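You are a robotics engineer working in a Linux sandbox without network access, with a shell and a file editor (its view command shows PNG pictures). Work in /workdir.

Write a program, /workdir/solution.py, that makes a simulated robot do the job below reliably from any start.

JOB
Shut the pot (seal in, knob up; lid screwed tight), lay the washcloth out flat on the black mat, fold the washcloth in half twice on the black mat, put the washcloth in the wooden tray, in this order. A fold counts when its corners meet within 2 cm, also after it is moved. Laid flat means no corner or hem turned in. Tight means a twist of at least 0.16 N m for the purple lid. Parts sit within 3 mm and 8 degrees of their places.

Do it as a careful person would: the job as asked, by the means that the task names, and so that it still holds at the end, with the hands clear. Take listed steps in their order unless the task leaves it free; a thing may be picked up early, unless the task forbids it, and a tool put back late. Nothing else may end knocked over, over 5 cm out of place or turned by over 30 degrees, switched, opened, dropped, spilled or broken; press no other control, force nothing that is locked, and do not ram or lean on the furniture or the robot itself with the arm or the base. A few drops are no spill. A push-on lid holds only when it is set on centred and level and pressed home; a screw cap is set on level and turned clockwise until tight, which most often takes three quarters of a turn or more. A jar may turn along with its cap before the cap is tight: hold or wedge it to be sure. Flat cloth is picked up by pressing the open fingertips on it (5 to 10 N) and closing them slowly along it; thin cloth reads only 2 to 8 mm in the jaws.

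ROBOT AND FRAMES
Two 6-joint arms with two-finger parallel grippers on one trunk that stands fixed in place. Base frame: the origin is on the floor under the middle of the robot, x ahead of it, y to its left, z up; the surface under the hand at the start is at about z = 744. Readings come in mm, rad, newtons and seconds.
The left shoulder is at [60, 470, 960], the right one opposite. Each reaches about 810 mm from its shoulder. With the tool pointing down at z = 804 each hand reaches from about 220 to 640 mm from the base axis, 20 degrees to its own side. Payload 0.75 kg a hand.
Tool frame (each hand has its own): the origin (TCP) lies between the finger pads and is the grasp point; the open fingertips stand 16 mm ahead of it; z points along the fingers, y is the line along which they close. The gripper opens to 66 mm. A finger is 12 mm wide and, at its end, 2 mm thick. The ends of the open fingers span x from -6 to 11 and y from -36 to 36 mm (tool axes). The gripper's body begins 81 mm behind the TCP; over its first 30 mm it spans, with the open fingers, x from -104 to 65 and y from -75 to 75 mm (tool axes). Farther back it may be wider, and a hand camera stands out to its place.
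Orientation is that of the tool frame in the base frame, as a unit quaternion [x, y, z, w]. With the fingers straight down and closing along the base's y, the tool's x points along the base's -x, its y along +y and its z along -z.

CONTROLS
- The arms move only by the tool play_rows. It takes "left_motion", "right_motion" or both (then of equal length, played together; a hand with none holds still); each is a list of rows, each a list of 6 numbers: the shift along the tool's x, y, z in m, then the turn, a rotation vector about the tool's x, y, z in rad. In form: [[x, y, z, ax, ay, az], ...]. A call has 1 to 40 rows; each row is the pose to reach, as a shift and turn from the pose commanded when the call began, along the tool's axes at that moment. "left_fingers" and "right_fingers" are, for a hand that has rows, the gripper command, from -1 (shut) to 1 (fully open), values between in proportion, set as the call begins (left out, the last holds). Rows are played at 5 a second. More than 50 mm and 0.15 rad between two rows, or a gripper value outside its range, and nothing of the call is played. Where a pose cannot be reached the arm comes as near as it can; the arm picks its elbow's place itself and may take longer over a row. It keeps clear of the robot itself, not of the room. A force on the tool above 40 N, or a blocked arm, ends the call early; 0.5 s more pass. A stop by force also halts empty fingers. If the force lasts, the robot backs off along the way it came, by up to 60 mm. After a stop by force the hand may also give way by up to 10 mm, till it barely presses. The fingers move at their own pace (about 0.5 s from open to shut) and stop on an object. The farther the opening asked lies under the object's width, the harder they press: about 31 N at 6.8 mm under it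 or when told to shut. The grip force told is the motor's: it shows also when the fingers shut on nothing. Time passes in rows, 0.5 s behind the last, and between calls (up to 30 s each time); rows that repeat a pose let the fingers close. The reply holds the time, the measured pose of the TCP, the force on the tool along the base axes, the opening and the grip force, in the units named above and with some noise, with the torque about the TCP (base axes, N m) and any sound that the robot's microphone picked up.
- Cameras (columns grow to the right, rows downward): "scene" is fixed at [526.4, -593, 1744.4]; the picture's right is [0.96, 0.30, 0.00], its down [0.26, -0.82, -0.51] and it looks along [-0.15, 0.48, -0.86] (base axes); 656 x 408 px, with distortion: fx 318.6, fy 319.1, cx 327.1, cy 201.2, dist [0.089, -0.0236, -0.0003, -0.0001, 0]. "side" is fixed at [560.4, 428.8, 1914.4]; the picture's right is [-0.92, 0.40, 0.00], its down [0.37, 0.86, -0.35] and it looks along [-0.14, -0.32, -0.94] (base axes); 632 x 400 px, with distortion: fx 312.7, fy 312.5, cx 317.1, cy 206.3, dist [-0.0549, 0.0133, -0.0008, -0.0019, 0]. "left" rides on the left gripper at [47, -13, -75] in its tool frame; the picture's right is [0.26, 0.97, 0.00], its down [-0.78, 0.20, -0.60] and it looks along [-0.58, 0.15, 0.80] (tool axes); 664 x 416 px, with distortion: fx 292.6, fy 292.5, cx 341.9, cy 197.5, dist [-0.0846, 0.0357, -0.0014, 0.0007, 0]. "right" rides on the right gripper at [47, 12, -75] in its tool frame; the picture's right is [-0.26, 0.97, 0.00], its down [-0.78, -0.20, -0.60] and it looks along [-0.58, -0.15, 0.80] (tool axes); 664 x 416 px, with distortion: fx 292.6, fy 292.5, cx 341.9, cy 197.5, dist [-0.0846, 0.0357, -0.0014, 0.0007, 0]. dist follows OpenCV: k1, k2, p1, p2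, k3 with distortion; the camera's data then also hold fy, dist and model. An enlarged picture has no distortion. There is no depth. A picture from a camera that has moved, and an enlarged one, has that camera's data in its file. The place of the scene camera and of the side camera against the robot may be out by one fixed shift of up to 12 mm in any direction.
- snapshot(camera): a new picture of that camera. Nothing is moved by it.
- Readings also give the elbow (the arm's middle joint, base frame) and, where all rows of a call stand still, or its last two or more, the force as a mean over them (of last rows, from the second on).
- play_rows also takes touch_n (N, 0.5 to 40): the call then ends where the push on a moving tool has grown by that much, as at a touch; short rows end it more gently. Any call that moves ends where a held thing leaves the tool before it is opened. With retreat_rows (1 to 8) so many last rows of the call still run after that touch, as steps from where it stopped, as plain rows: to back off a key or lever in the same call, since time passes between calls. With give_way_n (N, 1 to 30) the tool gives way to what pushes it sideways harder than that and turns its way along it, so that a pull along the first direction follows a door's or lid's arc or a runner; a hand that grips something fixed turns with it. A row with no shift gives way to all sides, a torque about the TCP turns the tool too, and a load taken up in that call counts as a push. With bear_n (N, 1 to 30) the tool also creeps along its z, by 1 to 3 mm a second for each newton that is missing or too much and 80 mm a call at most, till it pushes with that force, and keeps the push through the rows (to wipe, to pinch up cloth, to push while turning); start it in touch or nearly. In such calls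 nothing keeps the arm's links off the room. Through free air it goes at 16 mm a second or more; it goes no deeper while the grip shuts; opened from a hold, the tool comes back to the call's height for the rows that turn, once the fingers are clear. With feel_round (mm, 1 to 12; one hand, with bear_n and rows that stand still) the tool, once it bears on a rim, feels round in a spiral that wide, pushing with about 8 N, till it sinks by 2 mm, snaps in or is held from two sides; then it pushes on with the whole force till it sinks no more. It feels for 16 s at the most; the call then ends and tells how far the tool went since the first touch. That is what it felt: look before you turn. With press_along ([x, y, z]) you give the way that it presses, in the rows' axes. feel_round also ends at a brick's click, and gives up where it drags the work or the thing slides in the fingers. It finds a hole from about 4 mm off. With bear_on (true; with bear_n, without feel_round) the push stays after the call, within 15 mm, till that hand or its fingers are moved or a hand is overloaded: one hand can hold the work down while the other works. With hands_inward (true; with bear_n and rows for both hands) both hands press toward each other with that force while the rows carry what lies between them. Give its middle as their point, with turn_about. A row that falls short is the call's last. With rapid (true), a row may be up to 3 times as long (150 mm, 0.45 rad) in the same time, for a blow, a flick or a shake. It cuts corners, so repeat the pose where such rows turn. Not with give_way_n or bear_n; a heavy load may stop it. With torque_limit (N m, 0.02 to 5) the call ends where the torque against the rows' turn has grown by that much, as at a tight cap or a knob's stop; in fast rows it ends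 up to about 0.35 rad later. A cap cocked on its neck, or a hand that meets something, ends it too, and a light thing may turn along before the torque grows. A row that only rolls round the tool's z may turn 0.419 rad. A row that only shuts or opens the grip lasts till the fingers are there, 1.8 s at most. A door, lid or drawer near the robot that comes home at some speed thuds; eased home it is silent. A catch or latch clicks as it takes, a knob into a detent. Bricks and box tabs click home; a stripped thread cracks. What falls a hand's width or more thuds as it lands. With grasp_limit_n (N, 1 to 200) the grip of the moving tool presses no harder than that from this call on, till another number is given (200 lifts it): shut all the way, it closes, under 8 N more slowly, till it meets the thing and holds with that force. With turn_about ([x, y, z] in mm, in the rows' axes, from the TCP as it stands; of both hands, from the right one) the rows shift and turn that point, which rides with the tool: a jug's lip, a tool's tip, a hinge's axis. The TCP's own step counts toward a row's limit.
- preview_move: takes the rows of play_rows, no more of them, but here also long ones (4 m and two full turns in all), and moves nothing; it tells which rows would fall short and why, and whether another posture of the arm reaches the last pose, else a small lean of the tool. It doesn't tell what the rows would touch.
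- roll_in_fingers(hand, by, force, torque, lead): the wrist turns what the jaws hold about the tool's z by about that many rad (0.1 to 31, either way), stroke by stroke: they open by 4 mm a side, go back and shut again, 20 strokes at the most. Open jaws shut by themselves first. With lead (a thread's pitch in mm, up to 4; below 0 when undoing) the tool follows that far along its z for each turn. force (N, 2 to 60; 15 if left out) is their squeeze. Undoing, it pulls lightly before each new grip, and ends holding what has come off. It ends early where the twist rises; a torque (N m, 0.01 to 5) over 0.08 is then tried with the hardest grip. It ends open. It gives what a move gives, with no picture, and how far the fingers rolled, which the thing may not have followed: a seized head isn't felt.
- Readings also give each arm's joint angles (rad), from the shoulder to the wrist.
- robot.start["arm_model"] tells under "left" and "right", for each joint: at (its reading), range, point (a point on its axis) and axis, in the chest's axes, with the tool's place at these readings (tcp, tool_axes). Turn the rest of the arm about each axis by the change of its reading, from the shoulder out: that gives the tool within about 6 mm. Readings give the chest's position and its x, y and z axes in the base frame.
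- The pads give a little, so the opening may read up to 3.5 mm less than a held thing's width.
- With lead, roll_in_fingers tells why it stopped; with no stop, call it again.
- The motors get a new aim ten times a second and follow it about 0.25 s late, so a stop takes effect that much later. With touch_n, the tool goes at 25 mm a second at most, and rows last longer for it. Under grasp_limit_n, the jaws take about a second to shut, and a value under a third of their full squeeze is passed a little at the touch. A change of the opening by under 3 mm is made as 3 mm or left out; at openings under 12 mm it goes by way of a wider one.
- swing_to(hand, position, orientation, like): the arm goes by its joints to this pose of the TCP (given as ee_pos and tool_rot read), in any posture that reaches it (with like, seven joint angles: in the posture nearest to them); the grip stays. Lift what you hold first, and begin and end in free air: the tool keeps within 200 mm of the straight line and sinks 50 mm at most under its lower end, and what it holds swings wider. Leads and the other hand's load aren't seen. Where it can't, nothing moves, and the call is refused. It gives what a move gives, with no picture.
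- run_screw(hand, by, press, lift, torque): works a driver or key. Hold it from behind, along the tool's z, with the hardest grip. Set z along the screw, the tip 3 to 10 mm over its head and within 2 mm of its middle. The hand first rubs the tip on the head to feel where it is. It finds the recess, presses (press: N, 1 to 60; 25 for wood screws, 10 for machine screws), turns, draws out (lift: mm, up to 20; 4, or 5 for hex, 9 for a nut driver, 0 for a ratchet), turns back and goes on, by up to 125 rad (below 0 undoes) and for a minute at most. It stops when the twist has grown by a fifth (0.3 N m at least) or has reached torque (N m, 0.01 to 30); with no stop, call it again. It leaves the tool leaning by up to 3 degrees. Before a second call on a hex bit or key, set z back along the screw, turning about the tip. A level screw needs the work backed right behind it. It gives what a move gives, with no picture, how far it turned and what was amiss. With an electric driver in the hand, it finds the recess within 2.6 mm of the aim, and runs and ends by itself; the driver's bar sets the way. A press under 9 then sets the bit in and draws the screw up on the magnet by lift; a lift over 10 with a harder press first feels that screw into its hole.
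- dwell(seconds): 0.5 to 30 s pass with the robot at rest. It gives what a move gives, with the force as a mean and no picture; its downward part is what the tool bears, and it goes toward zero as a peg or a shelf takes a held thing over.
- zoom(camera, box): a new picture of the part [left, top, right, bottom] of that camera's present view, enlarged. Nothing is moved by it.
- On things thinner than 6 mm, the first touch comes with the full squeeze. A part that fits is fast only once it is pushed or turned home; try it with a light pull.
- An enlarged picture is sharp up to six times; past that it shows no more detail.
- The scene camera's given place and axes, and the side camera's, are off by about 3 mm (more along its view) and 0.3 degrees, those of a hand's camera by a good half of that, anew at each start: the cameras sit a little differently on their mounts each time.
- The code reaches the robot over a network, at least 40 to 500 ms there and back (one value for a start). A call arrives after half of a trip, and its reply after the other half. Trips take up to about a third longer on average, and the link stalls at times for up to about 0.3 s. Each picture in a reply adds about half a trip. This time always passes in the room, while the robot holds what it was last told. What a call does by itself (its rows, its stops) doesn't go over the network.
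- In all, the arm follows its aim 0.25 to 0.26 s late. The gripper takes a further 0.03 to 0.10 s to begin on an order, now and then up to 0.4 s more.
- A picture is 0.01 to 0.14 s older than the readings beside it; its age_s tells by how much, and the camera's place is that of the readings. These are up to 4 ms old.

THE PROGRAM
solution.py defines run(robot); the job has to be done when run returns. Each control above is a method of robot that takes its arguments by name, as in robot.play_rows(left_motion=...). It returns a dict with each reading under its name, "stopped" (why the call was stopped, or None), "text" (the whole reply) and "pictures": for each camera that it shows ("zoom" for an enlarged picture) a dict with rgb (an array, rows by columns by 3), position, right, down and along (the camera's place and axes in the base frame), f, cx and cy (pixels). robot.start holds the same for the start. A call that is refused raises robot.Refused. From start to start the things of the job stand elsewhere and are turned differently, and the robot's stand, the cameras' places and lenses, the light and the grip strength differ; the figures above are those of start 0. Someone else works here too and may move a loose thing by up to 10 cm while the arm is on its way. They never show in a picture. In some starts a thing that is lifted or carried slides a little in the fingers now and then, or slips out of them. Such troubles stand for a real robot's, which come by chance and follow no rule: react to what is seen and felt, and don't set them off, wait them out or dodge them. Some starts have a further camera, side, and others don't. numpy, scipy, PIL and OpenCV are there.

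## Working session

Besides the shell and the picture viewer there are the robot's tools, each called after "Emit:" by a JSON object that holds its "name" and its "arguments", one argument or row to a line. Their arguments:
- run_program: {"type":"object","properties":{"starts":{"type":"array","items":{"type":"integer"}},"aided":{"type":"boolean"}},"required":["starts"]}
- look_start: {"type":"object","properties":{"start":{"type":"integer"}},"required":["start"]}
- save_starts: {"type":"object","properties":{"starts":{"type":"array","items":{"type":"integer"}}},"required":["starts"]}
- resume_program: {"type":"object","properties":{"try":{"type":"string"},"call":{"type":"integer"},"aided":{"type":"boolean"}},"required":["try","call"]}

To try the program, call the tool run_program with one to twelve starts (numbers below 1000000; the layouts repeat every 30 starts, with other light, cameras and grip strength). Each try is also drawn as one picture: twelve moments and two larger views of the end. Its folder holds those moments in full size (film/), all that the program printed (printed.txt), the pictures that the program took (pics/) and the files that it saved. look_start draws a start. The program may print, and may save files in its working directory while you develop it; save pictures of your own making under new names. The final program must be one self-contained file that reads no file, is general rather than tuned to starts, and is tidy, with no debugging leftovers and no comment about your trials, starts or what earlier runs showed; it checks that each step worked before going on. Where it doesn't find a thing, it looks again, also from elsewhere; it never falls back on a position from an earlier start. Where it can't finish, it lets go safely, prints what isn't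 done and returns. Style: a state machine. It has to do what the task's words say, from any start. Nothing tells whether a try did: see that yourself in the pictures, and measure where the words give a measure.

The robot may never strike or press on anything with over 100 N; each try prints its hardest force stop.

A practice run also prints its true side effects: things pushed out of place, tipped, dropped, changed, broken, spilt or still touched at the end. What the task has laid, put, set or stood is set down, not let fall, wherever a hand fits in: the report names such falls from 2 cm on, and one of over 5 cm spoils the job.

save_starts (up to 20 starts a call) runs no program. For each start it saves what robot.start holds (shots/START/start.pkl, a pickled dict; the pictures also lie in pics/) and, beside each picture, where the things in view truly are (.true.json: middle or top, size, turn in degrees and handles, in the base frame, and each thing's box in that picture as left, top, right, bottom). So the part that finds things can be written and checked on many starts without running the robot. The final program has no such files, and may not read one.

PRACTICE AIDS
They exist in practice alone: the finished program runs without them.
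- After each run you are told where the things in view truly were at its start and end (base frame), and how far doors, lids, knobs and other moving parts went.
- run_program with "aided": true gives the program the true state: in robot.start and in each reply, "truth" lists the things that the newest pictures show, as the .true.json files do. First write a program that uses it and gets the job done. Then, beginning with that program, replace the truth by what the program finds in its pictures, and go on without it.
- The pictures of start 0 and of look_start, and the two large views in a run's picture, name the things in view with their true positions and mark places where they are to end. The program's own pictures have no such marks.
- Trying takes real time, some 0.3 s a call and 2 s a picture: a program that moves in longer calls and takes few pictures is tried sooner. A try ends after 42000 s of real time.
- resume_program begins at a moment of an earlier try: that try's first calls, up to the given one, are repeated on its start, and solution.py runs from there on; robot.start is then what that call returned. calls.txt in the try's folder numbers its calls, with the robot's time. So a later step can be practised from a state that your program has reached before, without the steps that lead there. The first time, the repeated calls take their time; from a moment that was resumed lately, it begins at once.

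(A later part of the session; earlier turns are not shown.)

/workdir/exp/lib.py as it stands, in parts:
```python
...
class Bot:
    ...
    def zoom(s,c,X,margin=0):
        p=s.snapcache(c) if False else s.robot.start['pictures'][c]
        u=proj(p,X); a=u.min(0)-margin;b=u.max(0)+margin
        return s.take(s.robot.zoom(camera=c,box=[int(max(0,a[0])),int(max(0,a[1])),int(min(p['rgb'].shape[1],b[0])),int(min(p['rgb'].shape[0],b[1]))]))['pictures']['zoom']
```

```bash
cd /workdir && grep -h "lid rise" runs/2[0-4]*/log.txt | awk '{print $NF}' | sort -n | tr '\n' ' '; echo; for f in runs/246*/log.txt runs/243*/log.txt runs/224*/log.txt; do echo $f; grep -B7 -A7 "lid rise" $f | grep -E "held|settle|press|lid rise| T " | cut -c1-150; done | head -150
```

```text
-0.91 -0.65 -0.61 -0.58 -0.52 -0.5 -0.46 -0.35 -0.34 -0.24 -0.19 -0.15 -0.15 -0.15 -0.11 -0.06 -0.01 0.01 0.03 0.07 0.08 0.08 0.09 0.11 0.14 0.15 0.16 0.19 0.21 0.23 0.26 0.3 0.3 0.36 0.36 0.36 0.37 0.38 0.39 0.47 0.54 0.64 0.67 0.77 0.79 0.86 0.95 0.96 1.05 1.15 1.24 3.08 3.14 4.64 
runs/246_start234/log.txt
[75 112s]    settle [ 0.  -0.1  0.5] [-0.1 -0.  -0.1]
[78 117s] held [-0.6 -0.2 20.8] [-0.6 -0.7 21.8]
[81 122s]    settle [-0.3  0.8  0.4] [-0.1  0.1 -0.1]
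[82 124s]    press touch [-0.7 -0.7  8.3] [-1.2  0.1  0.1]
[82 124s] lid rise 0.11
[85 128s]   T  pot [326.0, 396.0, 766.0] yaw -31.0 tilt 0 [740.0, 792.0]
[85 128s]   T seal [326.0, 397.0, 792.0] yaw 79.0 tilt 0 [786.0, 798.0]
[85 128s]   T  lid [326.0, 396.0, 798.0] yaw 21.0 tilt 0 [787.0, 808.0]
[88 135s]    settle [-0.8  0.  -1.2] [ 0.1  0.2 -0.1]
[89 137s]    press touch [0.1 0.6 9.1] [-0.7  0.5  0.2]
runs/246_start235/log.txt
[78 126s]    settle [1.5 0.8 0.6] [ 0.3 -0.4 -0.1]
[81 132s] held [-2.8 -0.9 21.3] [-1.5 -0.3 22.8]
[84 138s]    settle [-0.8 -0.3 -0.3] [ 0.4 -0.1 -0.3]
[85 139s]    press touch [-1.2  1.5 11.8] [0.  0.  0.2]
[85 139s] lid rise 0.19
[88 144s]   T  pot [335.0, 292.0, 766.0] yaw 112.0 tilt 0 [740.0, 792.0]
[88 144s]   T seal [335.0, 292.0, 792.0] yaw -141.0 tilt 0 [786.0, 798.0]
[88 144s]   T  lid [335.0, 292.0, 798.0] yaw 63.0 tilt 0 [787.0, 808.0]
[91 151s]    settle [-0.2 -1.6 -0.2] [-0.1 -0.1 -0.2]
[92 153s]    settle [1.1 0.3 1.7] [-0.3 -0.2 -0.3]
runs/246_start236/log.txt
[71 112s] held [ 0.5 -0.3 19.9] [-0.2  0.3 21.4]
[74 117s]    settle [ 0.1 -1.  -0.7] [ 0.1 -0.2 -0. ]
[75 118s]    settle [1.1 0.3 0.5] [-0.3  0.   0. ]
[76 120s]    settle [-2.4  1.6 -1.6] [-0.   0.3  0.2]
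[77 122s]    press touch [0.1 0.4 8.2] [-2.2  0.9  0.4]
[77 122s] lid rise 0.38
[80 126s]   T  pot [358.0, 289.0, 766.0] yaw 100.0 tilt 0 [740.0, 792.0]
[80 126s]   T seal [358.0, 289.0, 792.0] yaw 92.0 tilt 0 [786.0, 799.0]
[80 126s]   T  lid [358.0, 289.0, 798.0] yaw -27.0 tilt 0 [787.0, 808.0]
[83 133s]    settle [-1.8  0.7  0.2] [0.2 0.1 0.1]
[84 135s]    settle [ 2.1 -0.7 -0.4] [-0.1 -0.2 -0.5]
runs/246_start237/log.txt
[75 100s]    settle [ 0.  -0.7  0.6] [0.2 0.1 0.1]
[78 105s] held [-0.  -0.6 21.3] [-0.  -0.4 21.8]
[81 110s]    settle [ 0.4 -0.3  0.1] [-0.2 -0.2 -0.5]
[82 111s]    press touch [-1.6  0.8  9.4] [ 0.4 -0.5  0.8]
[82 111s] lid rise 0.77
[85 115s]   T  pot [344.0, 352.0, 766.0] yaw 120.0 tilt 0 [740.0, 792.0]
[85 115s]   T seal [343.0, 353.0, 792.0] yaw -178.0 tilt 0 [786.0, 799.0]
[85 115s]   T  lid [344.0, 352.0, 798.0] yaw -124.0 tilt 0 [787.0, 808.0]
[88 122s]    settle [-0.6  0.5 -1.3] [-0.   0.2  0. ]
[89 123s]    settle [-0.4  0.6  0.2] [-0.1  0.2 -0. ]
runs/246_start238/log.txt
[73 92s] held [-0.2  0.1 21.3] [-0.  -0.5 22.3]
[76 96s]    settle [-0.1  0.5 -0.5] [-0.1 -0.2 -0.1]
[77 98s]    press touch [-0.8 -0.3  7.9] [-0.7  0.4  0. ]
[78 99s]    press 4.0 [-0.5  0.1 14.1] [-0.6  0.5 -0.1]
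[78 99s] lid rise -0.06
[81 102s]   T  pot [376.0, 363.0, 766.0] yaw 95.0 tilt 0 [740.0, 792.0]
[81 102s]   T seal [376.0, 363.0, 792.0] yaw -51.0 tilt 0 [786.0, 798.0]
[81 102s]   T  lid [376.0, 363.0, 798.0] yaw 16.0 tilt 0 [787.0, 808.0]
[84 109s]    settle [ 0.5 -0.1  0.8] [ 0.  -0.2 -0.1]
[85 110s]    press touch [-2.6  1.2 12.1] [ 0.1 -0.   1.8]
runs/246_start239/log.txt
[74 119s] held [ 0.1 -0.7 22. ] [-0.1 -0.3 23.6]
[77 125s]    settle [-0.5  1.  -0.7] [ 0.3  0.1 -0.1]
[78 126s]    settle [ 1.5 -0.6  0.7] [-0.2 -0.3 -0.1]
[79 128s]    settle [-1.   0.2 -0.4] [0.1 0.1 0.5]
[80 129s]    press touch [ 0.7 -0.5  2. ] [-0.3  0.7 -0.8]
[81 131s]    press 4.0 [-2.4  1.6  9.3] [-0.2  0.7 -0.1]
[81 131s] lid rise -0.91
[84 136s]   T  pot [345.0, 279.0, 766.0] yaw -176.0 tilt 0 [740.0, 792.0]
[84 136s]   T seal [345.0, 280.0, 792.0] yaw 28.0 tilt 0 [786.0, 798.0]
[84 136s]   T  lid [345.0, 279.0, 798.0] yaw 166.0 tilt 0 [787.0, 808.0]
[87 143s]    settle [-0.9  0.4 -1.3] [-0.1 -0.   0.1]
[88 145s]    settle [0.7 0.8 1.4] [ 0.2 -0.   0.2]
runs/246_start240/log.txt
[72 93s] held [-1.1 -0.9 20.8] [-0.9 -0.8 21.8]
[75 98s]    settle [0.4 0.8 0.2] [ 0.1 -0.2 -0.4]
[76 99s]    press touch [ 0.5 -0.1  5. ] [-0.2 -0.2  0.3]
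[77 100s]    press 4.0 [-0.3 -0.2  8.2] [-0.2 -0.2 -0. ]
[77 100s] lid rise 0.3
[80 104s]   T  pot [327.0, 371.0, 766.0] yaw -96.0 tilt 0 [740.0, 792.0]
[80 104s]   T seal [326.0, 372.0, 792.0] yaw 101.0 tilt 0 [786.0, 798.0]
[80 104s]   T  lid [327.0, 371.0, 798.0] yaw -143.0 tilt 0 [787.0, 808.0]
[83 111s]    settle [-0.7 -0.4 -0.2] [-0.1  0.4  0.1]
[84 112s]    press touch [-1.3  1.3 12.8] [0.8 0.  1.2]
runs/246_start241/log.txt
[78 96s] held [ 0.1  1.  21.1] [-0.3 -1.1 21.6]
[81 99s]    settle [-0.9 -1.8  0. ] [-0.3  0.1 -0.2]
[82 100s]    settle [ 0.  -0.5  0.4] [ 0.2 -0.1  0.1]
[83 102s]    press touch [-1.   0.8  6.6] [-0.2 -0.6  0.3]
[84 103s]    press 4.0 [-1.1  0.7  8.9] [-0.3 -0.6 -0.1]
[84 103s] lid rise 0.23
[87 107s]   T  pot [441.0, 288.0, 766.0] yaw -62.0 tilt 0 [740.0, 792.0]
[87 107s]   T seal [441.0, 288.0, 792.0] yaw -170.0 tilt 0 [786.0, 798.0]
[87 107s]   T  lid [441.0, 288.0, 798.0] yaw -130.0 tilt 0 [787.0, 808.0]
[90 114s]    settle [-1.   1.2 -2.3] [ 0.1  0.3 -0. ]
[91 115s]    settle [ 0.2  0.8 -0.3] [ 0.1  0.3 -0. ]
runs/246_start242/log.txt
[89 124s]    settle [-1.5 -0.1 -0.4] [ 0.2 -0.   0. ]
[90 126s]    settle [-0.6 -1.9 -0.3] [-0.6  0.2  0. ]
[91 127s]    settle [3.1 1.  0.2] [ 0.3 -0.7 -0.1]
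[92 128s]    press touch [-0.3  0.3  3. ] [-0.  -0.8 -0.3]
[93 130s]    press 4.0 [0.3 0.4 6.4] [ 0.3 -0.6 -0.1]
[94 131s]    press 5.96 [-0.8 -0.1 11.3] [ 0.3 -0.5 -0.3]
[94 131s] lid rise -0.61
[97 135s]   T  pot [317.0, 579.0, 766.0] yaw -85.0 tilt 0 [740.0, 792.0]
[97 135s]   T seal [316.0, 579.0, 792.0] yaw 6.0 tilt 0 [786.0, 799.0]
[97 135s]   T  lid [317.0, 579.0, 798.0] yaw 97.0 tilt 0 [787.0, 808.0]
[100 138s]    settle [ 0.  -0.1  0.7] [-0.1 -0.3 -0.1]
[101 140s]    press touch [-2.2  0.5 14.3] [-0.3 -0.7  1.8]
runs/246_start243/log.txt
[73 119s]    settle [-0.1  0.8  0.4] [-0.2 -0.  -0. ]
[76 124s] held [-0.5  0.4 21.2] [-1.2 -1.3 22.2]
[79 130s]    settle [-0.3  0.5  0. ] [ 0.1  0.  -0.4]
[80 131s]    press touch [-0.8  0.4  9.7] [-0.5  0.7  0.4]
[80 131s] lid rise 0.36
[83 136s]   T  pot [398.0, 405.0, 766.0] yaw 69.0 tilt 0 [740.0, 792.0]
[83 136s]   T seal [397.0, 405.0, 792.0] yaw -74.0 tilt 0 [786.0, 798.0]
[83 136s]   T  lid [398.0, 405.0, 798.0] yaw -40.0 tilt 0 [787.0, 808.0]
[86 144s]    settle [ 2.1 -0.9 -0. ] [-0.1  0.1 -0.6]
[87 145s]    settle [-0.5 -0.2 -0.4] [-0.  -0.1  0.3]
runs/246_start244/log.txt
[74 125s] held [-1.1 -1.2 22.7] [-1.1 -0.  24.2]
[77 130s]    settle [-0.4 -0.6  0. ] [ 0.  -0.1 -0.4]
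[78 132s]    press touch [-0.1  0.6  7.7] [-1.5  0.8 -0. ]
[79 134s]    press 4.0 [-2.   1.5 13.1] [-1.3  0.8 -0.1]
[79 134s] lid rise -0.15
[82 139s]   T  pot [424.0, 306.0, 766.0] yaw -94.0 tilt 0 [740.0, 792.0]
[82 139s]   T seal [423.0, 306.0, 792.0] yaw -177.0 tilt 0 [786.0, 798.0]
[82 139s]   T  lid [424.0, 306.0, 798.0] yaw 84.0 tilt 0 [787.0, 808.0]
[85 147s]    settle [-0.8  0.4 -1. ] [ 0.2  0.3 -0.2]
[86 148s]    press touch [-0.4  0.5  2.6] [-1.5  0.5 -2.1]
runs/246_start245/log.txt
[75 102s] held [ 0.3 -0.8 21.2] [ 0.6 -0.3 22.2]
[78 106s]    settle [-2.7  0.4 -1.9] [0.1 0.2 0.1]
[79 107s]    settle [ 1.4 -0.6  1.6] [-0.1  0.  -0.4]
[80 109s]    settle [-1.1  1.  -1.6] [ 0.1 -0.1  0.1]
[81 110s]    press touch [0.  0.3 8. ] [-2.   0.5 -0.1]
[82 112s]    press 4.0 [-0.1  0.1 13.7] [-1.8  0.6 -0.1]
[82 112s] lid rise -0.19
[85 116s]   T  pot [381.0, 324.0, 766.0] yaw -111.0 tilt 0 [740.0, 792.0]
[85 116s]   T seal [381.0, 324.0, 792.0] yaw 42.0 tilt 0 [786.0, 798.0]
[85 116s]   T  lid [381.0, 324.0, 798.0] yaw -57.0 tilt 0 [787.0, 808.0]
[88 122s]    settle [ 2.1 -0.7  1.3] [ 0.  -0.1 -0. ]
[89 124s]    settle [-0.6  0.2  0.5] [-0.1 -0.3 -0.5]
runs/243_start222/log.txt
[97 167s] held [ 0.9  0.2 21.5] [ 0.2 -0.6 22.5]
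[100 173s]    settle [ 0.3 -0.7 -0.2] [ 0.1 -0.4 -0.3]
[101 174s]    press touch [-0.6  0.1  7.9] [0.2 0.7 0.6]
[102 176s]    press 4.0 [ 2.2 -0.7 11.7] [ 0.1  0.7 -0.1]
[102 176s] lid rise 0.47
[105 181s]   T  pot [405.0, 329.0, 766.0] yaw 90.0 tilt 0 [740.0, 792.0]
[105 181s]   T seal [405.0, 330.0, 792.0] yaw -65.0 tilt 0 [786.0, 798.0]
[105 181s]   T  lid [405.0, 329.0, 798.0] yaw -117.0 tilt 0 [787.0, 808.0]
[108 188s]    settle [-0.6  0.5  0.3] [0.1 0.2 0.3]
```

```bash
cd /workdir; cat > solution.py <<'E'
def show(robot, what):
    r = robot.snapshot(camera="left")
    print(what, r.get("left_ee_pos"), [(t['name'][-4:], t['centre'], t['tilt']) for t in r["truth"] if 'tilt' in t and 'tray' not in t['name']])
def run(robot):
    show(robot, 'start')
    robot.zoom(camera="left", box=[180, 100, 520, 415])
    for i in range(5):
        r = robot.play_rows(left_motion=[[0,0,-0.002*k,0,0,0] for k in (1,2,2,2)])
        print(r["left_ee_pos"], r["left_force"], r["stopped"])
        show(robot, 'up')
E
for f in $(grep -l -E "lid rise [34]\." runs/2[0-4]*/log.txt); do echo $f; grep -E "held|settle|press|lid rise| T |TROUBLE|STATE" $f | grep -B6 -A22 -E "lid rise [34]\." | cut -c1-130; done | head -120
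```

```text
runs/224_start154/log.txt
[70 99s]    settle [-0.2 -1.   0.9] [-0.1 -0.1 -0.3]
[73 105s] held [ 1.7  0.3 21.8] [ 1.4 -0.6 21.8]
[76 109s]    settle [-1.2 -0.  -0.2] [-0.1 -0.1  0. ]
[77 110s]    settle [ 0.9 -0.6  1. ] [-0.1 -0.3  0.2]
[78 112s]    settle [0.9 0.  1.1] [-0.2 -0.2  0. ]
[79 113s]    press touch [-2.2  0.8 12.9] [ 0.5 -1.8  4.6]
[79 113s] lid rise 4.64
[79 113s] TROUBLE set_lid_on the lid did not go over the neck
[85 124s] STATE set_lid_on 2
[85 124s]   T  pot [425.0, 305.0, 766.0] yaw -95.0 tilt 0 [740.0, 792.0]
[85 124s]   T seal [424.0, 306.0, 792.0] yaw -177.0 tilt 0 [786.0, 798.0]
[85 124s]   T  lid [401.0, 519.0, 750.0] yaw 163.0 tilt 0 [740.0, 761.0]
[92 138s]    settle [ 1.  -1.1  1.6] [0.3 0.1 0.1]
[93 140s]    settle [-0.8 -0.9 -0.2] [-0.   0.1 -0.4]
[96 145s] held [ 1.5  0.5 22.7] [ 1.8 -0.7 23.2]
[99 150s]    settle [-0.9 -0.2  0.5] [-0.1 -0.1  0.2]
[100 151s]    press touch [0.7 0.5 9.5] [ 0.2 -0.4  0.2]
[100 151s] lid rise 0.21
[103 156s] STATE turn_lid 1
[103 156s]   T  pot [425.0, 305.0, 766.0] yaw -95.0 tilt 0 [740.0, 792.0]
[103 156s]   T seal [425.0, 305.0, 792.0] yaw -177.0 tilt 0 [786.0, 798.0]
[103 156s]   T  lid [425.0, 305.0, 798.0] yaw 90.0 tilt 0 [787.0, 808.0]
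[106 162s]    settle [-1.1  1.2 -1. ] [ 0.2  0.1 -0.7]
[107 164s]    settle [-0.6  0.8 -0.2] [ 0.1 -0.   0.3]
[108 165s]    press touch [-0.3  0.6  7.8] [-1.1  0.8 -0.4]
[109 167s]    press 13.0 [ 0.1  0.8 23.6] [-0.9  0.8 -0.3]
[110 168s]    press 17.87 [-0.1 -0.2 27.2] [-0.8  0.8 -0.4]
[111 169s]    press 20.76 [ 0.6  0.2 29.9] [-0.9  0.8 -0.4]
[112 170s]    press 22.2 [ 0.1  0.  32.8] [-0.7  0.8 -0.5]
runs/243_start226/log.txt
[75 105s]    settle [0.2 0.3 0.2] [ 0.  -0.1  0.3]
[78 111s] held [ 0.4 -0.2 21.9] [ 0.3  0.2 22.9]
[81 115s]    settle [-1.1  0.5  0.2] [-0.1 -0.1 -0.1]
[82 116s]    settle [ 0.3 -1.1  1. ] [-0.   0.  -0.3]
[83 118s]    settle [-1.   0.7 -0.7] [ 0.   0.1 -0.1]
[84 119s]    press touch [-1.2  1.3 14.6] [ 0.7 -0.9  3.1]
[84 119s] lid rise 3.08
[84 119s] TROUBLE set_lid_on the lid did not go over the neck
[90 130s] STATE set_lid_on 2
[90 130s]   T  pot [360.0, 265.0, 766.0] yaw 18.0 tilt 0 [740.0, 792.0]
[90 130s]   T seal [360.0, 266.0, 792.0] yaw 159.0 tilt 0 [786.0, 798.0]
[90 130s]   T  lid [444.0, 511.0, 750.0] yaw 2.0 tilt 0 [740.0, 761.0]
[97 145s]    settle [-0.5  0.1  0.9] [-0.2  0.1  0.3]
[100 150s] held [ 0.2  0.3 21. ] [ 0.1  0.5 22.9]
[103 155s]    settle [-0.9  0.6 -0.9] [ 0.2  0.4 -0.5]
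[104 156s]    settle [-0.8  0.2  0.3] [-0.2 -0.2  0.3]
[105 157s]    press touch [0.3 0.3 8. ] [-0.9  0.9 -0.3]
[105 157s] lid rise -0.34
[108 162s] STATE turn_lid 1
[108 162s]   T  pot [360.0, 266.0, 766.0] yaw 18.0 tilt 0 [740.0, 792.0]
[108 162s]   T seal [360.0, 266.0, 792.0] yaw 159.0 tilt 0 [786.0, 798.0]
[108 162s]   T  lid [360.0, 266.0, 798.0] yaw -73.0 tilt 0 [787.0, 808.0]
[111 168s]    settle [-0.   0.3 -0.6] [-0.1 -0.3  0.2]
[112 170s]    press touch [-1.   0.3 12.6] [ 0.1 -0.3  0.6]
[113 171s]    press 13.0 [-0.  -0.3 18.7] [ 0.1 -0.1 -0.1]
[114 173s]    press 20.57 [ 1.2 -1.1 27.2] [ 0.1 -0.1 -0.3]
[115 174s]    press 23.51 [-0.7  0.3 31.4] [ 0.1 -0.1 -0.4]
[119 187s] STATE turn_lid 2
[119 187s]   T  pot [360.0, 266.0, 766.0] yaw 17.0 tilt 0 [740.0, 792.0]
runs/243_start232/log.txt
[65 93s]   T  lid [338.0, 474.0, 750.0] yaw -165.0 tilt 0 [740.0, 761.0]
[72 104s]    settle [-0.5 -0.3 -0.1] [ 0.2  0.1 -0.3]
[75 109s] held [ 1.5 -0.4 22.4] [ 0.5  0.2 23.4]
[78 114s]    settle [-0.8  1.2 -0.7] [ 0.1  0.2 -0.1]
[79 116s]    settle [ 0.2 -0.7  0.4] [-0.1 -0.1  0.5]
[80 117s]    press touch [-2.1  0.4  9.6] [ 0.8 -0.8  3.1]
[80 117s] lid rise 3.14
[80 117s] TROUBLE set_lid_on the lid did not go over the neck
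[86 127s] STATE set_lid_on 2
[86 127s]   T  pot [357.0, 287.0, 766.0] yaw -29.0 tilt 0 [740.0, 792.0]
[86 127s]   T seal [356.0, 288.0, 792.0] yaw 105.0 tilt 0 [786.0, 798.0]
[86 127s]   T  lid [339.0, 474.0, 750.0] yaw -169.0 tilt 0 [740.0, 761.0]
[93 140s]    settle [ 0.2 -1.1  0.7] [-0.  -0.3 -0. ]
[96 145s] held [-0.3 -1.5 21.2] [-0.3  0.2 21.7]
[99 150s]    settle [-1.7  0.3 -1.3] [ 0.4  0.1 -0. ]
[100 151s]    settle [-0.7 -0.8  0.3] [ 0.   0.2 -0.1]
[101 153s]    press touch [ 0.5 -0.2  4.8] [-2.   0.5  1.1]
[102 154s]    press 4.0 [ 2.3 -1.   4.9] [-2.1  0.5 -0.1]
[103 155s]    press 6.83 [-0.2  0.5  4.9] [-3.3  1.1 -0.3]
[104 157s]    press 9.62 [1.5 0.3 8.5] [-3.4  1.2 -0.3]
[104 157s] lid rise 0.86
[107 161s] STATE turn_lid 1
[107 161s]   T  pot [352.0, 290.0, 766.0] yaw -28.0 tilt 0 [740.0, 792.0]
[107 161s]   T seal [352.0, 290.0, 792.0] yaw 106.0 tilt 0 [786.0, 798.0]
[107 161s]   T  lid [352.0, 290.0, 798.0] yaw 157.0 tilt 0 [787.0, 808.0]
[110 168s]    settle [-0.6 -0.6  0.3] [-0.1 -0.   0.2]
[111 170s]    press touch [-0.5  1.1  6.5] [-0.1  0.5 -0.9]
[112 171s]    press 13.0 [-2.2  2.2 22.5] [-0.1  0.6 -0.1]
[113 173s]    press 18.5 [-0.7  1.1 26.7] [-0.1  0.6 -0.1]
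```

Emit:
{"name": "resume_program", "arguments": {
  "try": "252_start1001",
  "call": 74,
  "aided": true
}}

```text
start 1001: the program ran to its end; ended at 108 s after 12 calls; force stops 0; side effects: butter lid is still touched; picture: runs/256_start1001/film.png
truly, at the start (base frame, mm): body butter pot middle [298.0, 301.0, 766.0], turned -161.0 degrees; white seal middle [233.0, 428.0, 746.0], turned 97.0 degrees; purple lid middle [333.0, 467.0, 750.0], turned -138.0 degrees; washcloth middle [534.0, 377.0, 756.0], its own corners [[569.0, 379.0, 746.0], [573.0, 287.0, 741.0], [475.0, 414.0, 741.0], [500.0, 529.0, 744.0]], 29% lying open; black mat top [440.0, 0.0, 744.0], turned -90.0 degrees; cloth tray top [498.0, -369.0, 746.0], turned -84.0 degrees; wooden tray middle [498.0, -369.0, 754.0], turned -84.0 degrees
truly, at the end (base frame, mm): body butter pot middle [295.0, 305.0, 766.0], turned -162.0 degrees; purple lid middle [295.0, 306.0, 809.0], turned 164.0 degrees; washcloth middle [534.0, 377.0, 756.0], its own corners [[569.0, 379.0, 746.0], [573.0, 287.0, 741.0], [475.0, 414.0, 741.0], [500.0, 529.0, 744.0]], 29% lying open; black mat top [440.0, 0.0, 744.0], turned -90.0 degrees; cloth tray top [498.0, -369.0, 746.0], turned -84.0 degrees; wooden tray middle [498.0, -369.0, 754.0], turned -84.0 degrees
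start None [(' pot', [297.0, 301.0, 766.0], 0), ('seal', [297.0, 302.0, 792.0], 0), (' lid', [300.0, 300.0, 800.0], 6)]
[299.7, 301.5, 811.6] [0.9, -1.2, 2.4] None
up None [(' pot', [297.0, 301.0, 766.0], 0), ('seal', [297.0, 302.0, 792.0], 0), (' lid', [299.0, 301.0, 800.0], 6)]
[297.8, 302.8, 811.5] [1.8, -1.3, -2.2] None
up None [(' pot', [297.0, 302.0, 766.0], 0), ('seal', [297.0, 302.0, 792.0], 0), (' lid', [297.0, 302.0, 800.0], 6)]
[295.5, 304.6, 813.3] [1.0, -1.7, -3.7] None
up None [(' pot', [295.0, 304.0, 766.0], 0), ('seal', [295.0, 304.0, 792.0], 0), (' lid', [295.0, 304.0, 802.0], 7)]
[295.3, 305.5, 816.7] [1.1, -1.2, -3.7] None
up None [(' pot', [295.0, 305.0, 766.0], 0), ('seal', [294.0, 305.0, 792.0], 0), (' lid', [295.0, 305.0, 805.0], 7)]
[294.7, 306.7, 820.2] [-0.3, -0.1, -3.5] None
up None [(' pot', [295.0, 305.0, 766.0], 0), ('seal', [294.0, 305.0, 792.0], 0), (' lid', [294.0, 306.0, 809.0], 7)]
```

```bash
cd /workdir && cat src/75_cloth.py
```

```text
class ClothWork:
    """Spreads, folds and stows the cloth."""

    LEFTWARDS = np.pi / 2
    NEARER, RIGHTWARDS = np.array([-1.0, 0.0]), np.array([0.0, -1.0])
    # Held by its hem this far from a corner, the cloth hangs with the opposite corner lowest.
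    HANG_BY = 78
    # The hands aim this far beyond the lower half's corner, since the corner that they hold falls short of them.
    OVERLAP = np.array([10.5, 0.0])
    # How far apart the corners of a fold may lie, and those of its lower half before the upper one is laid on them.
    FOLD_TOLERANCE, TAIL_TOLERANCE = 20.0, 14.7
    # The folded cloth is taken this far from the middle of its second fold, where the first one ties its layers.
    TOWARDS_SPINE = 35.0

    def __init__(self, rig, mat, pot):
        self.rig, self.mat, self.pot = rig, mat, pot
        self.hands = Hands(rig)
        self.left, self.right = self.hands.both
        self.lead, self.helper = self.hands.both
        self.view = self.sheet = self.hem = self.tail = self.tail_place = self.tray = None
        self.hanging, self.misses, self.leeway = 0.0, 0, 0.0
        self.tried = []

    def see(self, cameras, centre, half, z=CLOTH_Z):
        """The cloth round centre, as these cameras show it from where they are."""
        plan = Plan(centre, half, 1.0 if np.max(half) < 160 else 1.5)
        box = at_height(plan.xy[::10, ::10].reshape(-1, 2), z)
        view = ClothView(plan, [self.rig.look_at(camera, box) for camera in cameras], z)
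        log_cloth(self.rig)  # DEV
        return view

    def watch(self, hands, centre, half, z=CLOTH_Z):
        """The cloth round centre, seen from above by these hands and by the scene camera."""
        arms = [hand.arm for hand in hands]
        self.rig.move({arm: [lifted(arm, 860), halfway(arm, lifted(arm, 860), watch_pose(arm, centre)),
                             watch_pose(arm, centre)] for arm in arms},
                      speed=200, rest=2, openings={arm: FULL_OPENING for arm in arms})
        view = self.see([arm.name for arm in arms] + ["scene"], centre, half, z)
        if not view.found:
            raise Trouble("the cloth is not where it was")
        return view

    def locate(self):
        """Where the cloth lies, roughly."""
        park(self.rig)
        scene = self.rig.look("scene")
        self.mat = find_mat(scene) or self.mat
        plan = Plan(self.mat.place([30, 0]), [280, 620], 3)
        view = ClothView(plan, [scene])
        for arm, side in ((self.rig.left, 380), (self.rig.right, -380), (self.rig.left, 0)):
            if not view.found:
                self.rig.move({arm: watch_pose(arm, self.mat.place([0, side]))}, speed=200, rest=2)
                view = ClothView(plan, [self.rig.look(arm.name)])
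        if not view.found:
            raise Trouble("the cloth was not found")
        return view.middle

    def look(self, centre=None, half=260):
        centre = self.locate() if centre is None else centre
        hands = [hand for hand in self.hands.both if hand.arm.side * centre[1] > -200]
        self.view = self.watch(hands, centre, half)
        self.sheet = Sheet(self.view)

    def outside_tray(self, places):
        """How far the farthest of these places lies beyond the edge of the tray's floor."""
        return np.inf if self.tray is None else (np.abs(self.tray.local(places)) - TRAY_HALF).max()

    def floor(self, spot):
        """The height of what the cloth lies on at this spot, over the mat's."""
        if self.outside_tray(spot.place) < 0:
            return TRAY_FLOOR_Z - MAT_Z
        on_mat = any(self.mat.holds(spot.place + depth * spot.inward, -3) for depth in (-8, Hand.SCOOP_DEPTH))
        return 0.0 if on_mat else TABLE_Z - MAT_Z

    def has_room(self, spot):
        """Whether fingers at this spot keep clear of the pot and of the tray's walls."""
        return not -24 < self.outside_tray(spot.place) < TRAY_WALL + 28 and length(spot.place - self.pot[:2]) > 75

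    def look_closely(self, spots, plan, z=CLOTH_Z):
        """Brings each hand over its spot, as plan(hand, spot) tells; returns the spots as they show from there."""
        self.hands.hover({hand: plan(hand, spot) for hand, spot in spots.items()})
        seen = {}
        for hand, spot in spots.items():
            view = self.see([hand.arm.name], spot.place + 20 * spot.inward, 80, z)
            seen[hand] = spot.seen_in(view) if view.found else None
            if seen[hand] is None:
                raise Trouble("from close by the cloth does not look as it did")
            log("  close look", hand.arm.name, spot.place, seen[hand].place - spot.place, "err", corner_error(self.rig, seen[hand].place))  # DEV
        return seen

    def take(self, spots, plan, z=CLOTH_Z, thickness=0.3):
        """Pinches each hand's spot as plan(hand, spot) tells, till the jaws hold this thickness.

        Returns the spots as they showed from close by."""
        spots, empty = dict(spots), list(spots)
        for self.misses in range(3):
            spots.update(self.look_closely({hand: spots[hand] for hand in empty}, plan, z))
            self.hands.pinch({hand: plan(hand, spots[hand]) for hand in empty})
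            empty = [hand for hand in empty if hand.arm.opening <= thickness]
            if not empty:
                self.misses = 0
                return spots
            self.hands.release(empty)
        self.misses = 0
        raise Trouble("the fingers got no hold of the cloth")

    def take_tip(self, hand, corner, way):
        """Scoops a corner by as little as will hold, since a deep scoop may double its tip over."""
        def plan(hand, corner):
            depth = (Hand.TIP_DEPTH, Hand.FULL_DEPTH, Hand.FULL_DEPTH + 7)[self.misses]
            return hand.plan_scoop(corner.tip, self.floor(corner), (way,), depth)

        return self.take({hand: corner}, plan)[hand]

    def edges(self):
        """Places to pick the cloth up by, and the hands that may do it; best is a hem beside a corner."""
        view, choices = self.view, []
        for corner in view.true_corners:
            for way, run in zip((1, -1), corner.hems):
                if run >= 54:
                    distance = min(run - 12, self.HANG_BY)
                    edge = Edge(corner.view, corner.index + way * distance // 2)
                    choices.append((400 + 50 * corner.score + distance, edge))
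        for index in range(0, len(view.outline), 8):
            beside = view.along(index, np.arange(-24, 25, 4))
            if view.clear[index] and all(length(corner.place - beside[6]) > 50 for corner in view.corners):
                choices.append((length(beside[6] - view.middle) - 12 * fit_line(beside)[2], Edge(view, index)))
        return [(edge, self.hands.both) for _, edge in sorted(choices, key=lambda choice: -choice[0])]

    def turning_edges(self):
        """Places and hands that will turn a spread cloth over, since a creased tip lies down on the other face.

        Best is the soundest hem: it comes to lie farthest, and then on top of the folds."""
        sheet = self.sheet
        hems = [(self.left, sheet.far_left, sheet.near_left), (self.left, sheet.near_left, sheet.near_right),
                (self.right, sheet.far_right, sheet.near_right)] if self.lies_spread else []
        return [(corner.beside(corner.leg_along(other.place - corner.place), self.HANG_BY), [hand])
                for hand, corner, other in sorted(hems, key=lambda hem: max(map(sheet.flaws.get, hem[1:])))]

    def pick_up(self):
        """Takes the cloth by an edge, with the hand that leans least for it, and lifts it clear."""
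        def plan(hand, edge):
            return hand.plan_scoop(edge, self.floor(edge), depth=Hand.FULL_DEPTH + 4 * self.misses)

        for edge, hands in self.turning_edges() + self.edges():
            pinches = {hand: plan(hand, edge) for hand in hands}
            leans = {hand: length(pinch.stance[4:]) for hand, pinch in pinches.items() if pinch is not None}
            if leans and self.has_room(edge) and all(length(edge.place - place) > 30 for place in self.tried[-2:]):
                break
        else:
            raise Trouble("the cloth is out of reach")
        self.tried.append(edge.place)
        self.lead, self.helper = self.hands.both[::1 if min(leans, key=leans.get) is self.left else -1]
        park(self.rig, [self.helper.arm])
        self.take({self.lead: edge}, plan)
        self.hands.carry([self.hands.raised([self.lead], 60),
                          {self.lead: stance(self.view.middle, 400, self.lead.stance[3])}], 180)

    def trail(self):
        """Lets the cloth hang and drags it over the mat, so that its lowest corner trails flat before the other hand.

        Returns whether it hung long enough to be stretched between that corner and the hand."""
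        hand, eye, side = self.lead, self.helper.arm, self.lead.arm.side
        x, y = self.mat.centre
        place = np.array([x - 110, y / 2 + side * 60])
        self.hands.carry([{hand: stance(place, 450, hand.arm.azimuth(place))}], 180)
        viewpoint = aim_pose(eye, eye.shoulder + [230, side * 40, -10], hand.place - 260 * UP)
        self.rig.move({eye: viewpoint}, speed=200, rest=2)
        self.hanging = hanging = hanging_length(self.rig.look(eye.name), hand.place)
        log("HANG", hand.arm.name, self.hanging, hang_truth(self.rig, hand.place))  # DEV
        if hanging < 120:
            raise Trouble("the cloth does not hang from the hand")
        park(self.rig, [eye])
        self.tail_place = np.array([np.clip(x - 140, 350, 420), np.clip(-side * 60, y - 110, y + 110)])
        way = heading(side * np.arcsin(min((170 + side * (y - self.tail_place[1])) / 360, 0.7)))

        def dragged(distance, z):
            return {hand: stance(self.tail_place + distance * way, z, hand.stance[3])}

        self.hands.carry([dragged(-130, hanging + 30)], 180, rest=3)
        self.hands.carry([dragged(10, hanging - 45), dragged(hanging - 50, 90), dragged(hanging - 10, 20)])
        return hanging > 285

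    def stretch(self):
        """Takes the trailing corner too and drags the cloth sideways on, so that a neighbouring corner trails."""
        head, hands = self.lead.place[:2], self.hands
        view = self.watch([self.helper], 0.8 * self.tail_place + 0.2 * head, 190)
        farthest = np.linalg.norm(view.outline - head, axis=1).max()
        ends = [corner for corner in view.likely_corners(unit(self.tail_place - head))
                if length(corner.place - head) > farthest - 20]
        if not ends:
            raise Trouble("no corner trails")
        self.tail = self.take_tip(self.helper, ends[0], self.lead.arm.side)
        span = self.left.stance[:2] - self.right.stance[:2]
        width, turned = max(length(span), self.hanging - 20), self.LEFTWARDS - bearing(span)
        yaws = {self.lead: self.lead.stance[3] + turned, self.helper: self.helper.stance[3]}
        x, y = np.clip(self.mat.centre[0] - 220, 265, 330), self.mat.centre[1] - 5

        def dragged(distance, z):
            return {hand: stance([x + distance, y + hand.arm.side * width / 2], z, yaw) for hand, yaw in yaws.items()}

        hands.carry([hands.raised(yaws, 180), dragged(0, 280)], rest=4)
        hands.carry([dragged(120, 185), dragged(300, 70), dragged(340, 20)])
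        hands.release([self.lead])

    def take_neighbour(self):
        """Takes the corner that now trails; the stripes tell which hem joins it to the one that is held."""
        def cost(corner):
            behind, aside = corner.place - held
            return behind - corner.score * (165 - 0.4 * abs(aside)) + 20 * isinstance(corner, SheetCorner)

        held, side = self.helper.place[:2], self.lead.arm.side
        view = self.watch([self.lead], held + [-170, side * 150], 200)
        corners = [corner for corner in view.likely_corners(self.NEARER) if 190 < length(corner.place - held) < 310
                   and (corner.legs @ unit(held - corner.place)).max() > 0.75]
        if not corners:
            raise Trouble("no second corner trails")
        corner = self.take_tip(self.lead, min(corners, key=cost), -side)
        leg = corner.leg_along(held - corner.place)
        tail_leg = self.tail.striped if leg == corner.striped else 1 - self.tail.striped
        self.hem = Hem({self.lead: corner, self.helper: self.tail},
                       {self.lead: corner.legs[leg], self.helper: self.tail.legs[tail_leg]})

    def take_hem(self):
        """Takes the spread cloth by both ends of its near hem."""
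        corners = {self.left: self.sheet.near_left, self.right: self.sheet.near_right}
        lean_apart = max(CLOTH_SIDE - 8 - self.sheet.sides[1], 0.0) / 160

        def leg(hand, corner):
            return corner.leg_along(hand.arm.side * self.RIGHTWARDS)

        def plan(hand, corner):
            return hand.plan_scoop(corner.beside(leg(hand, corner)), 0.0, (-hand.arm.side,),
                                   Hand.SCOOP_DEPTH + 3 * self.misses, pitch=lean_apart)

        corners = self.take(corners, plan)
        self.hem = Hem(corners, {hand: corner.legs[leg(hand, corner)] for hand, corner in corners.items()})

    @property
    def flat_place(self):
        """Where the middle of the open cloth is to lie: on the mat, and within both hands' reach."""
        return np.maximum(self.mat.centre - 45, [470, 0])

    def lay(self):
        """Lets the cloth hang by its hem and draws it flat over the mat, towards the robot."""
        hem, (x, y) = self.hem, self.flat_place
        near = x - CLOTH_SIDE / 2 + Hand.SCOOP_DEPTH
        far = min(near + 370, 735, self.left.arm.walls[0] - 60)

        def at(x, z, flips=Hem.HANGING):
            return hem.stances(np.array([x, y]), z, self.LEFTWARDS, flips)

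        self.hands.carry([self.hands.raised(self.hands.both, 120), at(x, 310), at(far, 320)], rest=5)
        show_hands(self.rig, "hem", 200)  # DEV
        self.hands.carry([at(far - 10, 280), at(far - 80, 235), at(near + 50, 55, hem.trailing()),
                          at(near, 8, hem.trailing())], 130)
        self.hands.lay_corners(self.hands.both, self.NEARER, 5)
        self.look(self.flat_place, 210)

    def smooth(self, corner, other):
        """Strokes the hem out to this corner, while the second hand holds it down near the other one."""
        hand, holder = self.hands.both[::1 if corner.place[1] > other.place[1] else -1]
        outward = unit(corner.place - other.place)
        inward = across(outward) * np.sign(across(outward) @ corner.inward)
        stroke = hand.plan_stroke(corner.place + 8 * inward - 65 * outward, 1.5, 77 * outward, 3.0)
        hold = holder.plan_stroke(other.place + 25 * inward + 45 * outward, 1.5, -0.1 * outward, 9.0)
        self.hands.stroke({hand: stroke, holder: hold})

    def groom(self):
        """Strokes a spread cloth flat: unrolls tips that are turned in, smooths the hems and draws out their slack."""
        sheet, hands = self.sheet, self.hands
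        for corners in ((sheet.far_left, sheet.far_right), (sheet.near_left, sheet.near_right)):
            unrolled = {hand: hand.plan_stroke(corner.place + 17 * corner.inward, 3.0, 22 * corner.inward, 4.0)
                        for hand, corner in zip(hands.both, corners) if sheet.flaws[corner] > TURNED_TIP}
            if unrolled:
                hands.stroke(unrolled)
            slack = CLOTH_SIDE - length(corners[0].place - corners[1].place)
            for corner, other in (corners, corners[::-1]):
                if sheet.flaws[corner] > RAISED_TIP or slack > (6 if corner.place[0] < sheet.middle[0] else 16):
                    self.smooth(corner, other)
        tugs = {}
        for hand, near, far in zip(hands.both, (sheet.near_left, sheet.near_right), (sheet.far_left, sheet.far_right)):
            slack, way = CLOTH_SIDE - length(near.place - far.place), unit(near.place - far.place)
            if slack > 10:
                tugs[hand] = hand.plan_stroke(near.place + 16 * near.inward - 5 * way, 1.5, (slack + 4) * way, 3.0)
        if tugs:
            hands.stroke(tugs)
        self.look(self.flat_place, 210)

    @property
    def lies_spread(self):
        """Whether the cloth lies open on the mat, square to the robot and within both hands' reach."""
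        sheet = self.sheet
        return (sheet.measures(CLOTH_SIDE, CLOTH_SIDE, 36, 15, 20) and sheet.share > 0.9 and abs(sheet.turn) < 0.3
                and self.lies_on_mat and length(sheet.middle - self.flat_place) < 75)

    def lies_flat(self, groomed, lays):
        """Whether no corner or hem is turned in.

        Tips that still stand up after grooming are creased, and so is whatever outlasts several lays."""
        sheet, waves, creases = self.sheet, np.clip(lays - 2, 0, 5), np.clip(lays - 7, 0, 9)
        share, slack, flaw = (0.955 - 0.006 * waves, 18 + waves, TURNED_TIP) if groomed else (0.97, 11, RAISED_TIP)
        return (self.lies_spread and sheet.share > share and sheet.sides.min() > CLOTH_SIDE - slack
                and sheet.flaw < flaw + creases)

    @property
    def lies_on_mat(self):
        return all(self.mat.holds(place, -4) for place in self.sheet.places)

    @property
    def lies_halved(self):
        sheet, leeway, gaps = self.sheet, self.leeway, np.array([12, 16, 16, 12])
        return (sheet.measures(CLOTH_SIDE / 2, CLOTH_SIDE, 18 + leeway, 10 + leeway, gaps + leeway)
                and abs(sheet.turn) < 0.3 and sheet.far_flaw < TURNED_TIP + 4 + leeway)

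    @property
    def lies_quartered(self):
        """Whether it is a neat square. Where one half falls short of the other, the side with the four hems grows."""
        leeway = self.leeway
        return self.sheet.measures(CLOTH_SIDE / 2, CLOTH_SIDE / 2, np.array([15, 30, 15, 17]) + 3 * leeway,
                                   np.array([20, 12, 13, 13]) + leeway, np.array([14, 20, 14, 14]) + leeway)

    def lay_fold(self, end, way):
        """Lifts the ridge that both hands hold, so that the halves hang together, and draws them along way to end."""
        hands, run = self.hands, 195
        span = self.left.stance[:2] - self.right.stance[:2]
        turned = wrap(bearing(way) - np.pi / 2 - bearing(span), np.pi)
        half = length(span) / 2 * heading(bearing(span) + turned)
        first = {hand: hand.stance for hand in hands.both}

        def at(back, z):
            return {hand: stance(end - back * way + hand.arm.side * half, z, start[3] + turned, start[4:])
                    for hand, start in first.items()}

        hands.carry([hands.raised(first, 60), hands.raised(first, 175), at(run, 175)], 120, rest=4)
        show_hands(self.rig, "hang", 130); rel(self.rig, "hang")  # DEV
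        hands.carry([at(run - 10, 135), at(run - 60, 98), at(45, 42), at(0, 14)], 100, rest=2)
        hands.release(hands.both)

    def fold_once(self):
        """Pinches up the middle of both side hems and lays the fold towards the robot."""
        sheet = self.sheet
        rel(self.rig, "flat")  # DEV
        spots = {self.left: Spot.between(sheet.far_left, sheet.near_left),
                 self.right: Spot.between(sheet.near_right, sheet.far_right)}
        self.take({hand: Spot(spot.place + 2.5 * self.NEARER, spot.inward) for hand, spot in spots.items()},
                  Hand.plan_ridge)
        end = np.array([max(self.mat.centre[0] - 185, 330), self.mat.centre[1] - 55])
        self.lay_fold(end, self.NEARER)
        self.look(end - 60 * self.NEARER, [140, 210])
        rel(self.rig, "fold1")  # DEV
        if fail_once("fold1"): raise Trouble("test")  # DEV
        if not (self.lies_halved and self.lies_on_mat):
            raise Trouble("the first fold is not neat")

    def stagger(self):
        """Slides the strip's upper layer a little to the right: it will have the longer way round the second fold."""
        sheet, hand = self.sheet, self.right
        along = unit(sheet.far_right.place - sheet.far_left.place)
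        place = sheet.far_left.place + 90 * along - 25 * across(along)
        self.hands.stroke({hand: hand.plan_stroke(place, 3.0, 14 * along, 3.0)})
        self.rig.move({hand.arm: hand.arm.pose.shifted(np.array([-60, -140, 40]))})
        rel(self.rig, "staggered")  # DEV

    def take_end(self):
        """Takes the strip's left end by both corners; returns where its open corner lay."""
        far, near, z = self.left, self.right, CLOTH_Z + CLOTH_THICKNESS

        def plan(hand, corner):
            if hand is far:
                return hand.plan_scoop(corner.beside(corner.leg_along(self.NEARER)), 0.0, (1,))
            spot = corner.beside(corner.leg_along(self.RIGHTWARDS), 16 + 6 * self.misses)
            return hand.plan_scoop(spot, 0.0, (1,), 16 + 2 * self.misses, 1.3)

        open_corner = self.look_closely({far: self.sheet.far_left}, plan, z)[far].place
        self.rig.move({far.arm: within_reach(far.arm, far.arm.pose.shifted(np.array([35, 45, 20])))})
        closed_corner = self.take({near: self.sheet.near_left}, plan, z)[near].place
        span = open_corner - closed_corner
        self.hands.slip_under(far, near, Rectangle(closed_corner, bearing(span)), length(span))
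        return Rectangle(open_corner, bearing(span))

    def fold_twice(self):
        """Lets the strip hang by its left end, trails its tail over the mat, and brings that end back on top of it.

        The strip is turned a little on the way, so that the new fold comes to face the tray."""
        hands, far, near = self.hands, self.left, self.right
        rel(self.rig, "start")  # DEV
        self.stagger()
        start = self.take_end()
        rel(self.rig, "pinched")  # DEV
        first = {hand: hand.stance for hand in hands.both}

        def at(end, back, z, lean=0.45, out=0.0):
            """The held end, this far back from where end has its open corner."""
            rises = {far: 0.0, near: np.interp(z, [60, 160], [0, -12])}
            leans = {far: np.array([0.0, -lean]), near: np.array([0.3, 0.45])}
            return {hand: stance(end.place(start.local(held[:2]) + [out, -back]), z + rises[hand],
                                 held[3] + end.yaw - start.yaw, leans[hand] @ end.axes) for hand, held in first.items()}

        x, y = self.mat.centre - [99, 105]
        folded = Rectangle([max(x, 400), max(y, -20, (x - 475) / 2)], 0.25)
        tail, notch = Rectangle(folded.place([CLOTH_SIDE / 4, CLOTH_SIDE / 4]), folded.yaw), 0.0
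        hands.carry([at(start, 30, 130), at(tail, -105, 305)], 130, rest=5)
        rel(self.rig, "hang"); show_hands(self.rig, "hang", 130)  # DEV
        hands.carry([at(tail, -95, 272), at(tail, -25, 228), at(tail, 150, 160)], 110, rest=2)
        hands.carry([at(tail, 130, 138), at(tail, 85, 108, out=10)], 100, rest=2)
        rel(self.rig, "tail")  # DEV
        glimpse = self.find_tail(tail, 75)
        tail, notch = glimpse or (tail, notch)
        for back, z in ((75, 98), (52, 82)):
            hands.carry([at(tail, back, z, out=18)], 80, rest=2)
            dump('own', np.hstack([self.rig.look(n).rgb for n in (LEFT, RIGHT)]))  # DEV
            seen = self.find_tail(tail, 75 if glimpse is None else 35)
            if seen is not None:
                tail, notch = seen
                break
        if notch > self.TAIL_TOLERANCE + self.leeway:
            raise Trouble("the corners of the strip's tail do not meet")
        tail = Rectangle(tail.place(self.OVERLAP), tail.yaw)
        hands.carry([at(tail, 45, 62), at(tail, 15, 31, 0.65), at(tail, 0, 18, 0.8)], 80, rest=2)
        rel(self.rig, "placed")  # DEV
        hands.release([near], 20)
        hands.slip_out(far, tail.axes[1])
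        self.look(tail.place([-CLOTH_SIDE / 4, -CLOTH_SIDE / 4]), 150)
        rel(self.rig, "fold2"); corner_shots(self, (LEFT, RIGHT), CLOTH_Z + 4)  # DEV
        if fail_once("fold2"): raise Trouble("test")  # DEV
        if not (self.lies_quartered and self.lies_on_mat):
            raise Trouble("the second fold is not neat")

    def find_tail(self, tail, within):
        """The open corner of the strip's tail, midway between the tips of its layers, and how far these lie apart.

        The left hand looks from under the end that it holds; None if no corner shows within this distance of tail."""
        view = self.see([LEFT], tail.place([-15, -15]), 110, CLOTH_Z + CLOTH_THICKNESS)
        outward = unit(tail.axes.sum(axis=0))
        corners = [corner for corner in view.corners
                   if length(corner.place - tail.centre) < within and corner.inward @ outward < -0.75]
        if not corners:
            log("TAIL not seen")  # DEV
            return None
        rough = max(corners, key=lambda corner: corner.place @ outward)
        hem, edge = (fit_line(view.along(rough.index, run))[1] for run in (np.arange(18, 44, 2), -np.arange(18, 70, 2)))
        yaw = tail.yaw + np.clip(wrap(bearing(across(edge) - 0.5 * hem) - tail.yaw), -0.15, 0.15)
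        near = view.along(rough.index, np.arange(-36, 37, 2))
        outer, inner = (near[np.argmax(near @ heading(yaw + slant))] for slant in (0.3, np.pi / 2 - 0.3))
        log("TAIL off plan", tail.local((outer + inner) / 2), "turn", np.degrees(wrap(np.array([bearing(across(edge)), bearing(-hem)]) - tail.yaw)), "notch", inner - outer, "at", (outer + inner) / 2)  # DEV
        return Rectangle((outer + inner) / 2, yaw), length(outer - inner)

    def find_tray(self):
        pictures = [self.rig.look("scene")]
        if self.right.pinch is None:
            arm = self.rig.right
            self.rig.move({arm: watch_pose(arm, self.mat.place([20, -380]))}, speed=200, rest=2)
            pictures.append(self.rig.look(arm.name))
        return find_tray(pictures, self.mat)

    def follow_tray(self):
        tray = self.find_tray()
        if tray is not None and length(tray.centre - self.tray.centre) > 20:
            self.tray = tray

    def take_fold(self):
        """Scoops the second fold. The left hand draws the top layer taut, so that the fold stands up."""
        def plan(hand, spot):
            pinch = hand.plan_scoop(spot, 0.0, (-1,), 16 + 3 * self.misses, 2, margin=9)
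            if pinch is not None:
                pinch.press, pinch.follow = 3.5, 9.0
            return pinch

        spot = Spot.between(self.sheet.near_right, self.sheet.far_right)
        spot.place = spot.place + self.TOWARDS_SPINE * across(spot.inward)
        corner = Rectangle(self.sheet.far_left.place, bearing(spot.inward) - self.LEFTWARDS)
        landing = stance(corner.place([-60, -35]), 5.0, corner.yaw, [0.2, -0.55] @ corner.axes)
        try:
            self.hands.land({self.left: Pinch(landing, 0.0, spot.inward, 10 * spot.inward, 3.0)})
            rel(self.rig, "pulled"); log("  pull", (self.left.arm.pose.p + self.left.arm.pose.R @ lowest_nip(0.2) - MAT_Z * UP - landing[:3]), self.left.arm.force)  # DEV
            return self.take({self.right: spot}, plan, CLOTH_Z + 3, 2.3)[self.right]
        finally:
            self.hands.lift([self.left])
            park(self.rig, [self.rig.left])

    def stow(self):
        """Takes the cloth by its second fold and draws it, low, over the rim and into the tray.

        At the end the hand leans back, which rolls the layers even again."""
        hand, hands = self.right, self.hands
        self.tray = self.find_tray()
        if self.tray is None:
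            raise Trouble("the tray was not found")
        spot = self.take_fold()
        rel(self.rig, "clamped")  # DEV
        first = hand.stance

        def at(back, z, lean=0.0):
            tray = self.tray
            along = np.clip(tray.local(first[:2])[0] + self.TOWARDS_SPINE, -45, 45) - self.TOWARDS_SPINE
            return {hand: stance(tray.place([along, back + 7 - CLOTH_SIDE / 4]), z, tray.yaw, lean * tray.axes[1])}

        hands.carry([{hand: first + np.r_[-out * spot.inward, z, 0, 0, 0]} for out, z in ((5, 15), (40, 42))], 80)
        self.follow_tray()
        hands.carry([at(205, 66), at(130, 66)], 90)
        self.follow_tray()
        hands.carry([at(90, 56), at(35, 35, 0.4), at(0, 12, 0.58)], 90, rest=2)
        rel(self.rig, "in tray")  # DEV
        hands.release([hand], 24)

    def look_into_tray(self):
        """Checks that the cloth lies in the tray, and that its top layer's tip has not slid off the others'."""
        self.view = self.watch([self.right], self.tray.centre, 190, TRAY_FLOOR_Z + 4)
        self.sheet = sheet = Sheet(self.view)
        rel(self.rig, "stowed"); corner_shots(self, (RIGHT,), TRAY_FLOOR_Z + 6)  # DEV
        view = self.see([RIGHT], sheet.middle, 125, TRAY_FLOOR_Z + 6)
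        self.tray = self.find_tray() or self.tray
        if not view.found or self.outside_tray(sheet.places) > 8:
            raise Trouble("the cloth does not lie within the tray")
        yaw = bearing(sheet.near_left.place - sheet.near_right.place) - self.LEFTWARDS
        tips = Rectangle(view.outline[np.argmax(view.outline @ heading(yaw + 1.15))], yaw)
        slip = tips.centre - view.top_tip(tips)
        log("SLIP", tips.axes @ slip, "yaw", np.degrees(yaw))  # DEV
        if fail_once("stow"): raise Trouble("test")  # DEV
        if not self.lies_quartered or length(slip) > self.FOLD_TOLERANCE + self.leeway:
            raise Trouble("the folds have come apart")
```

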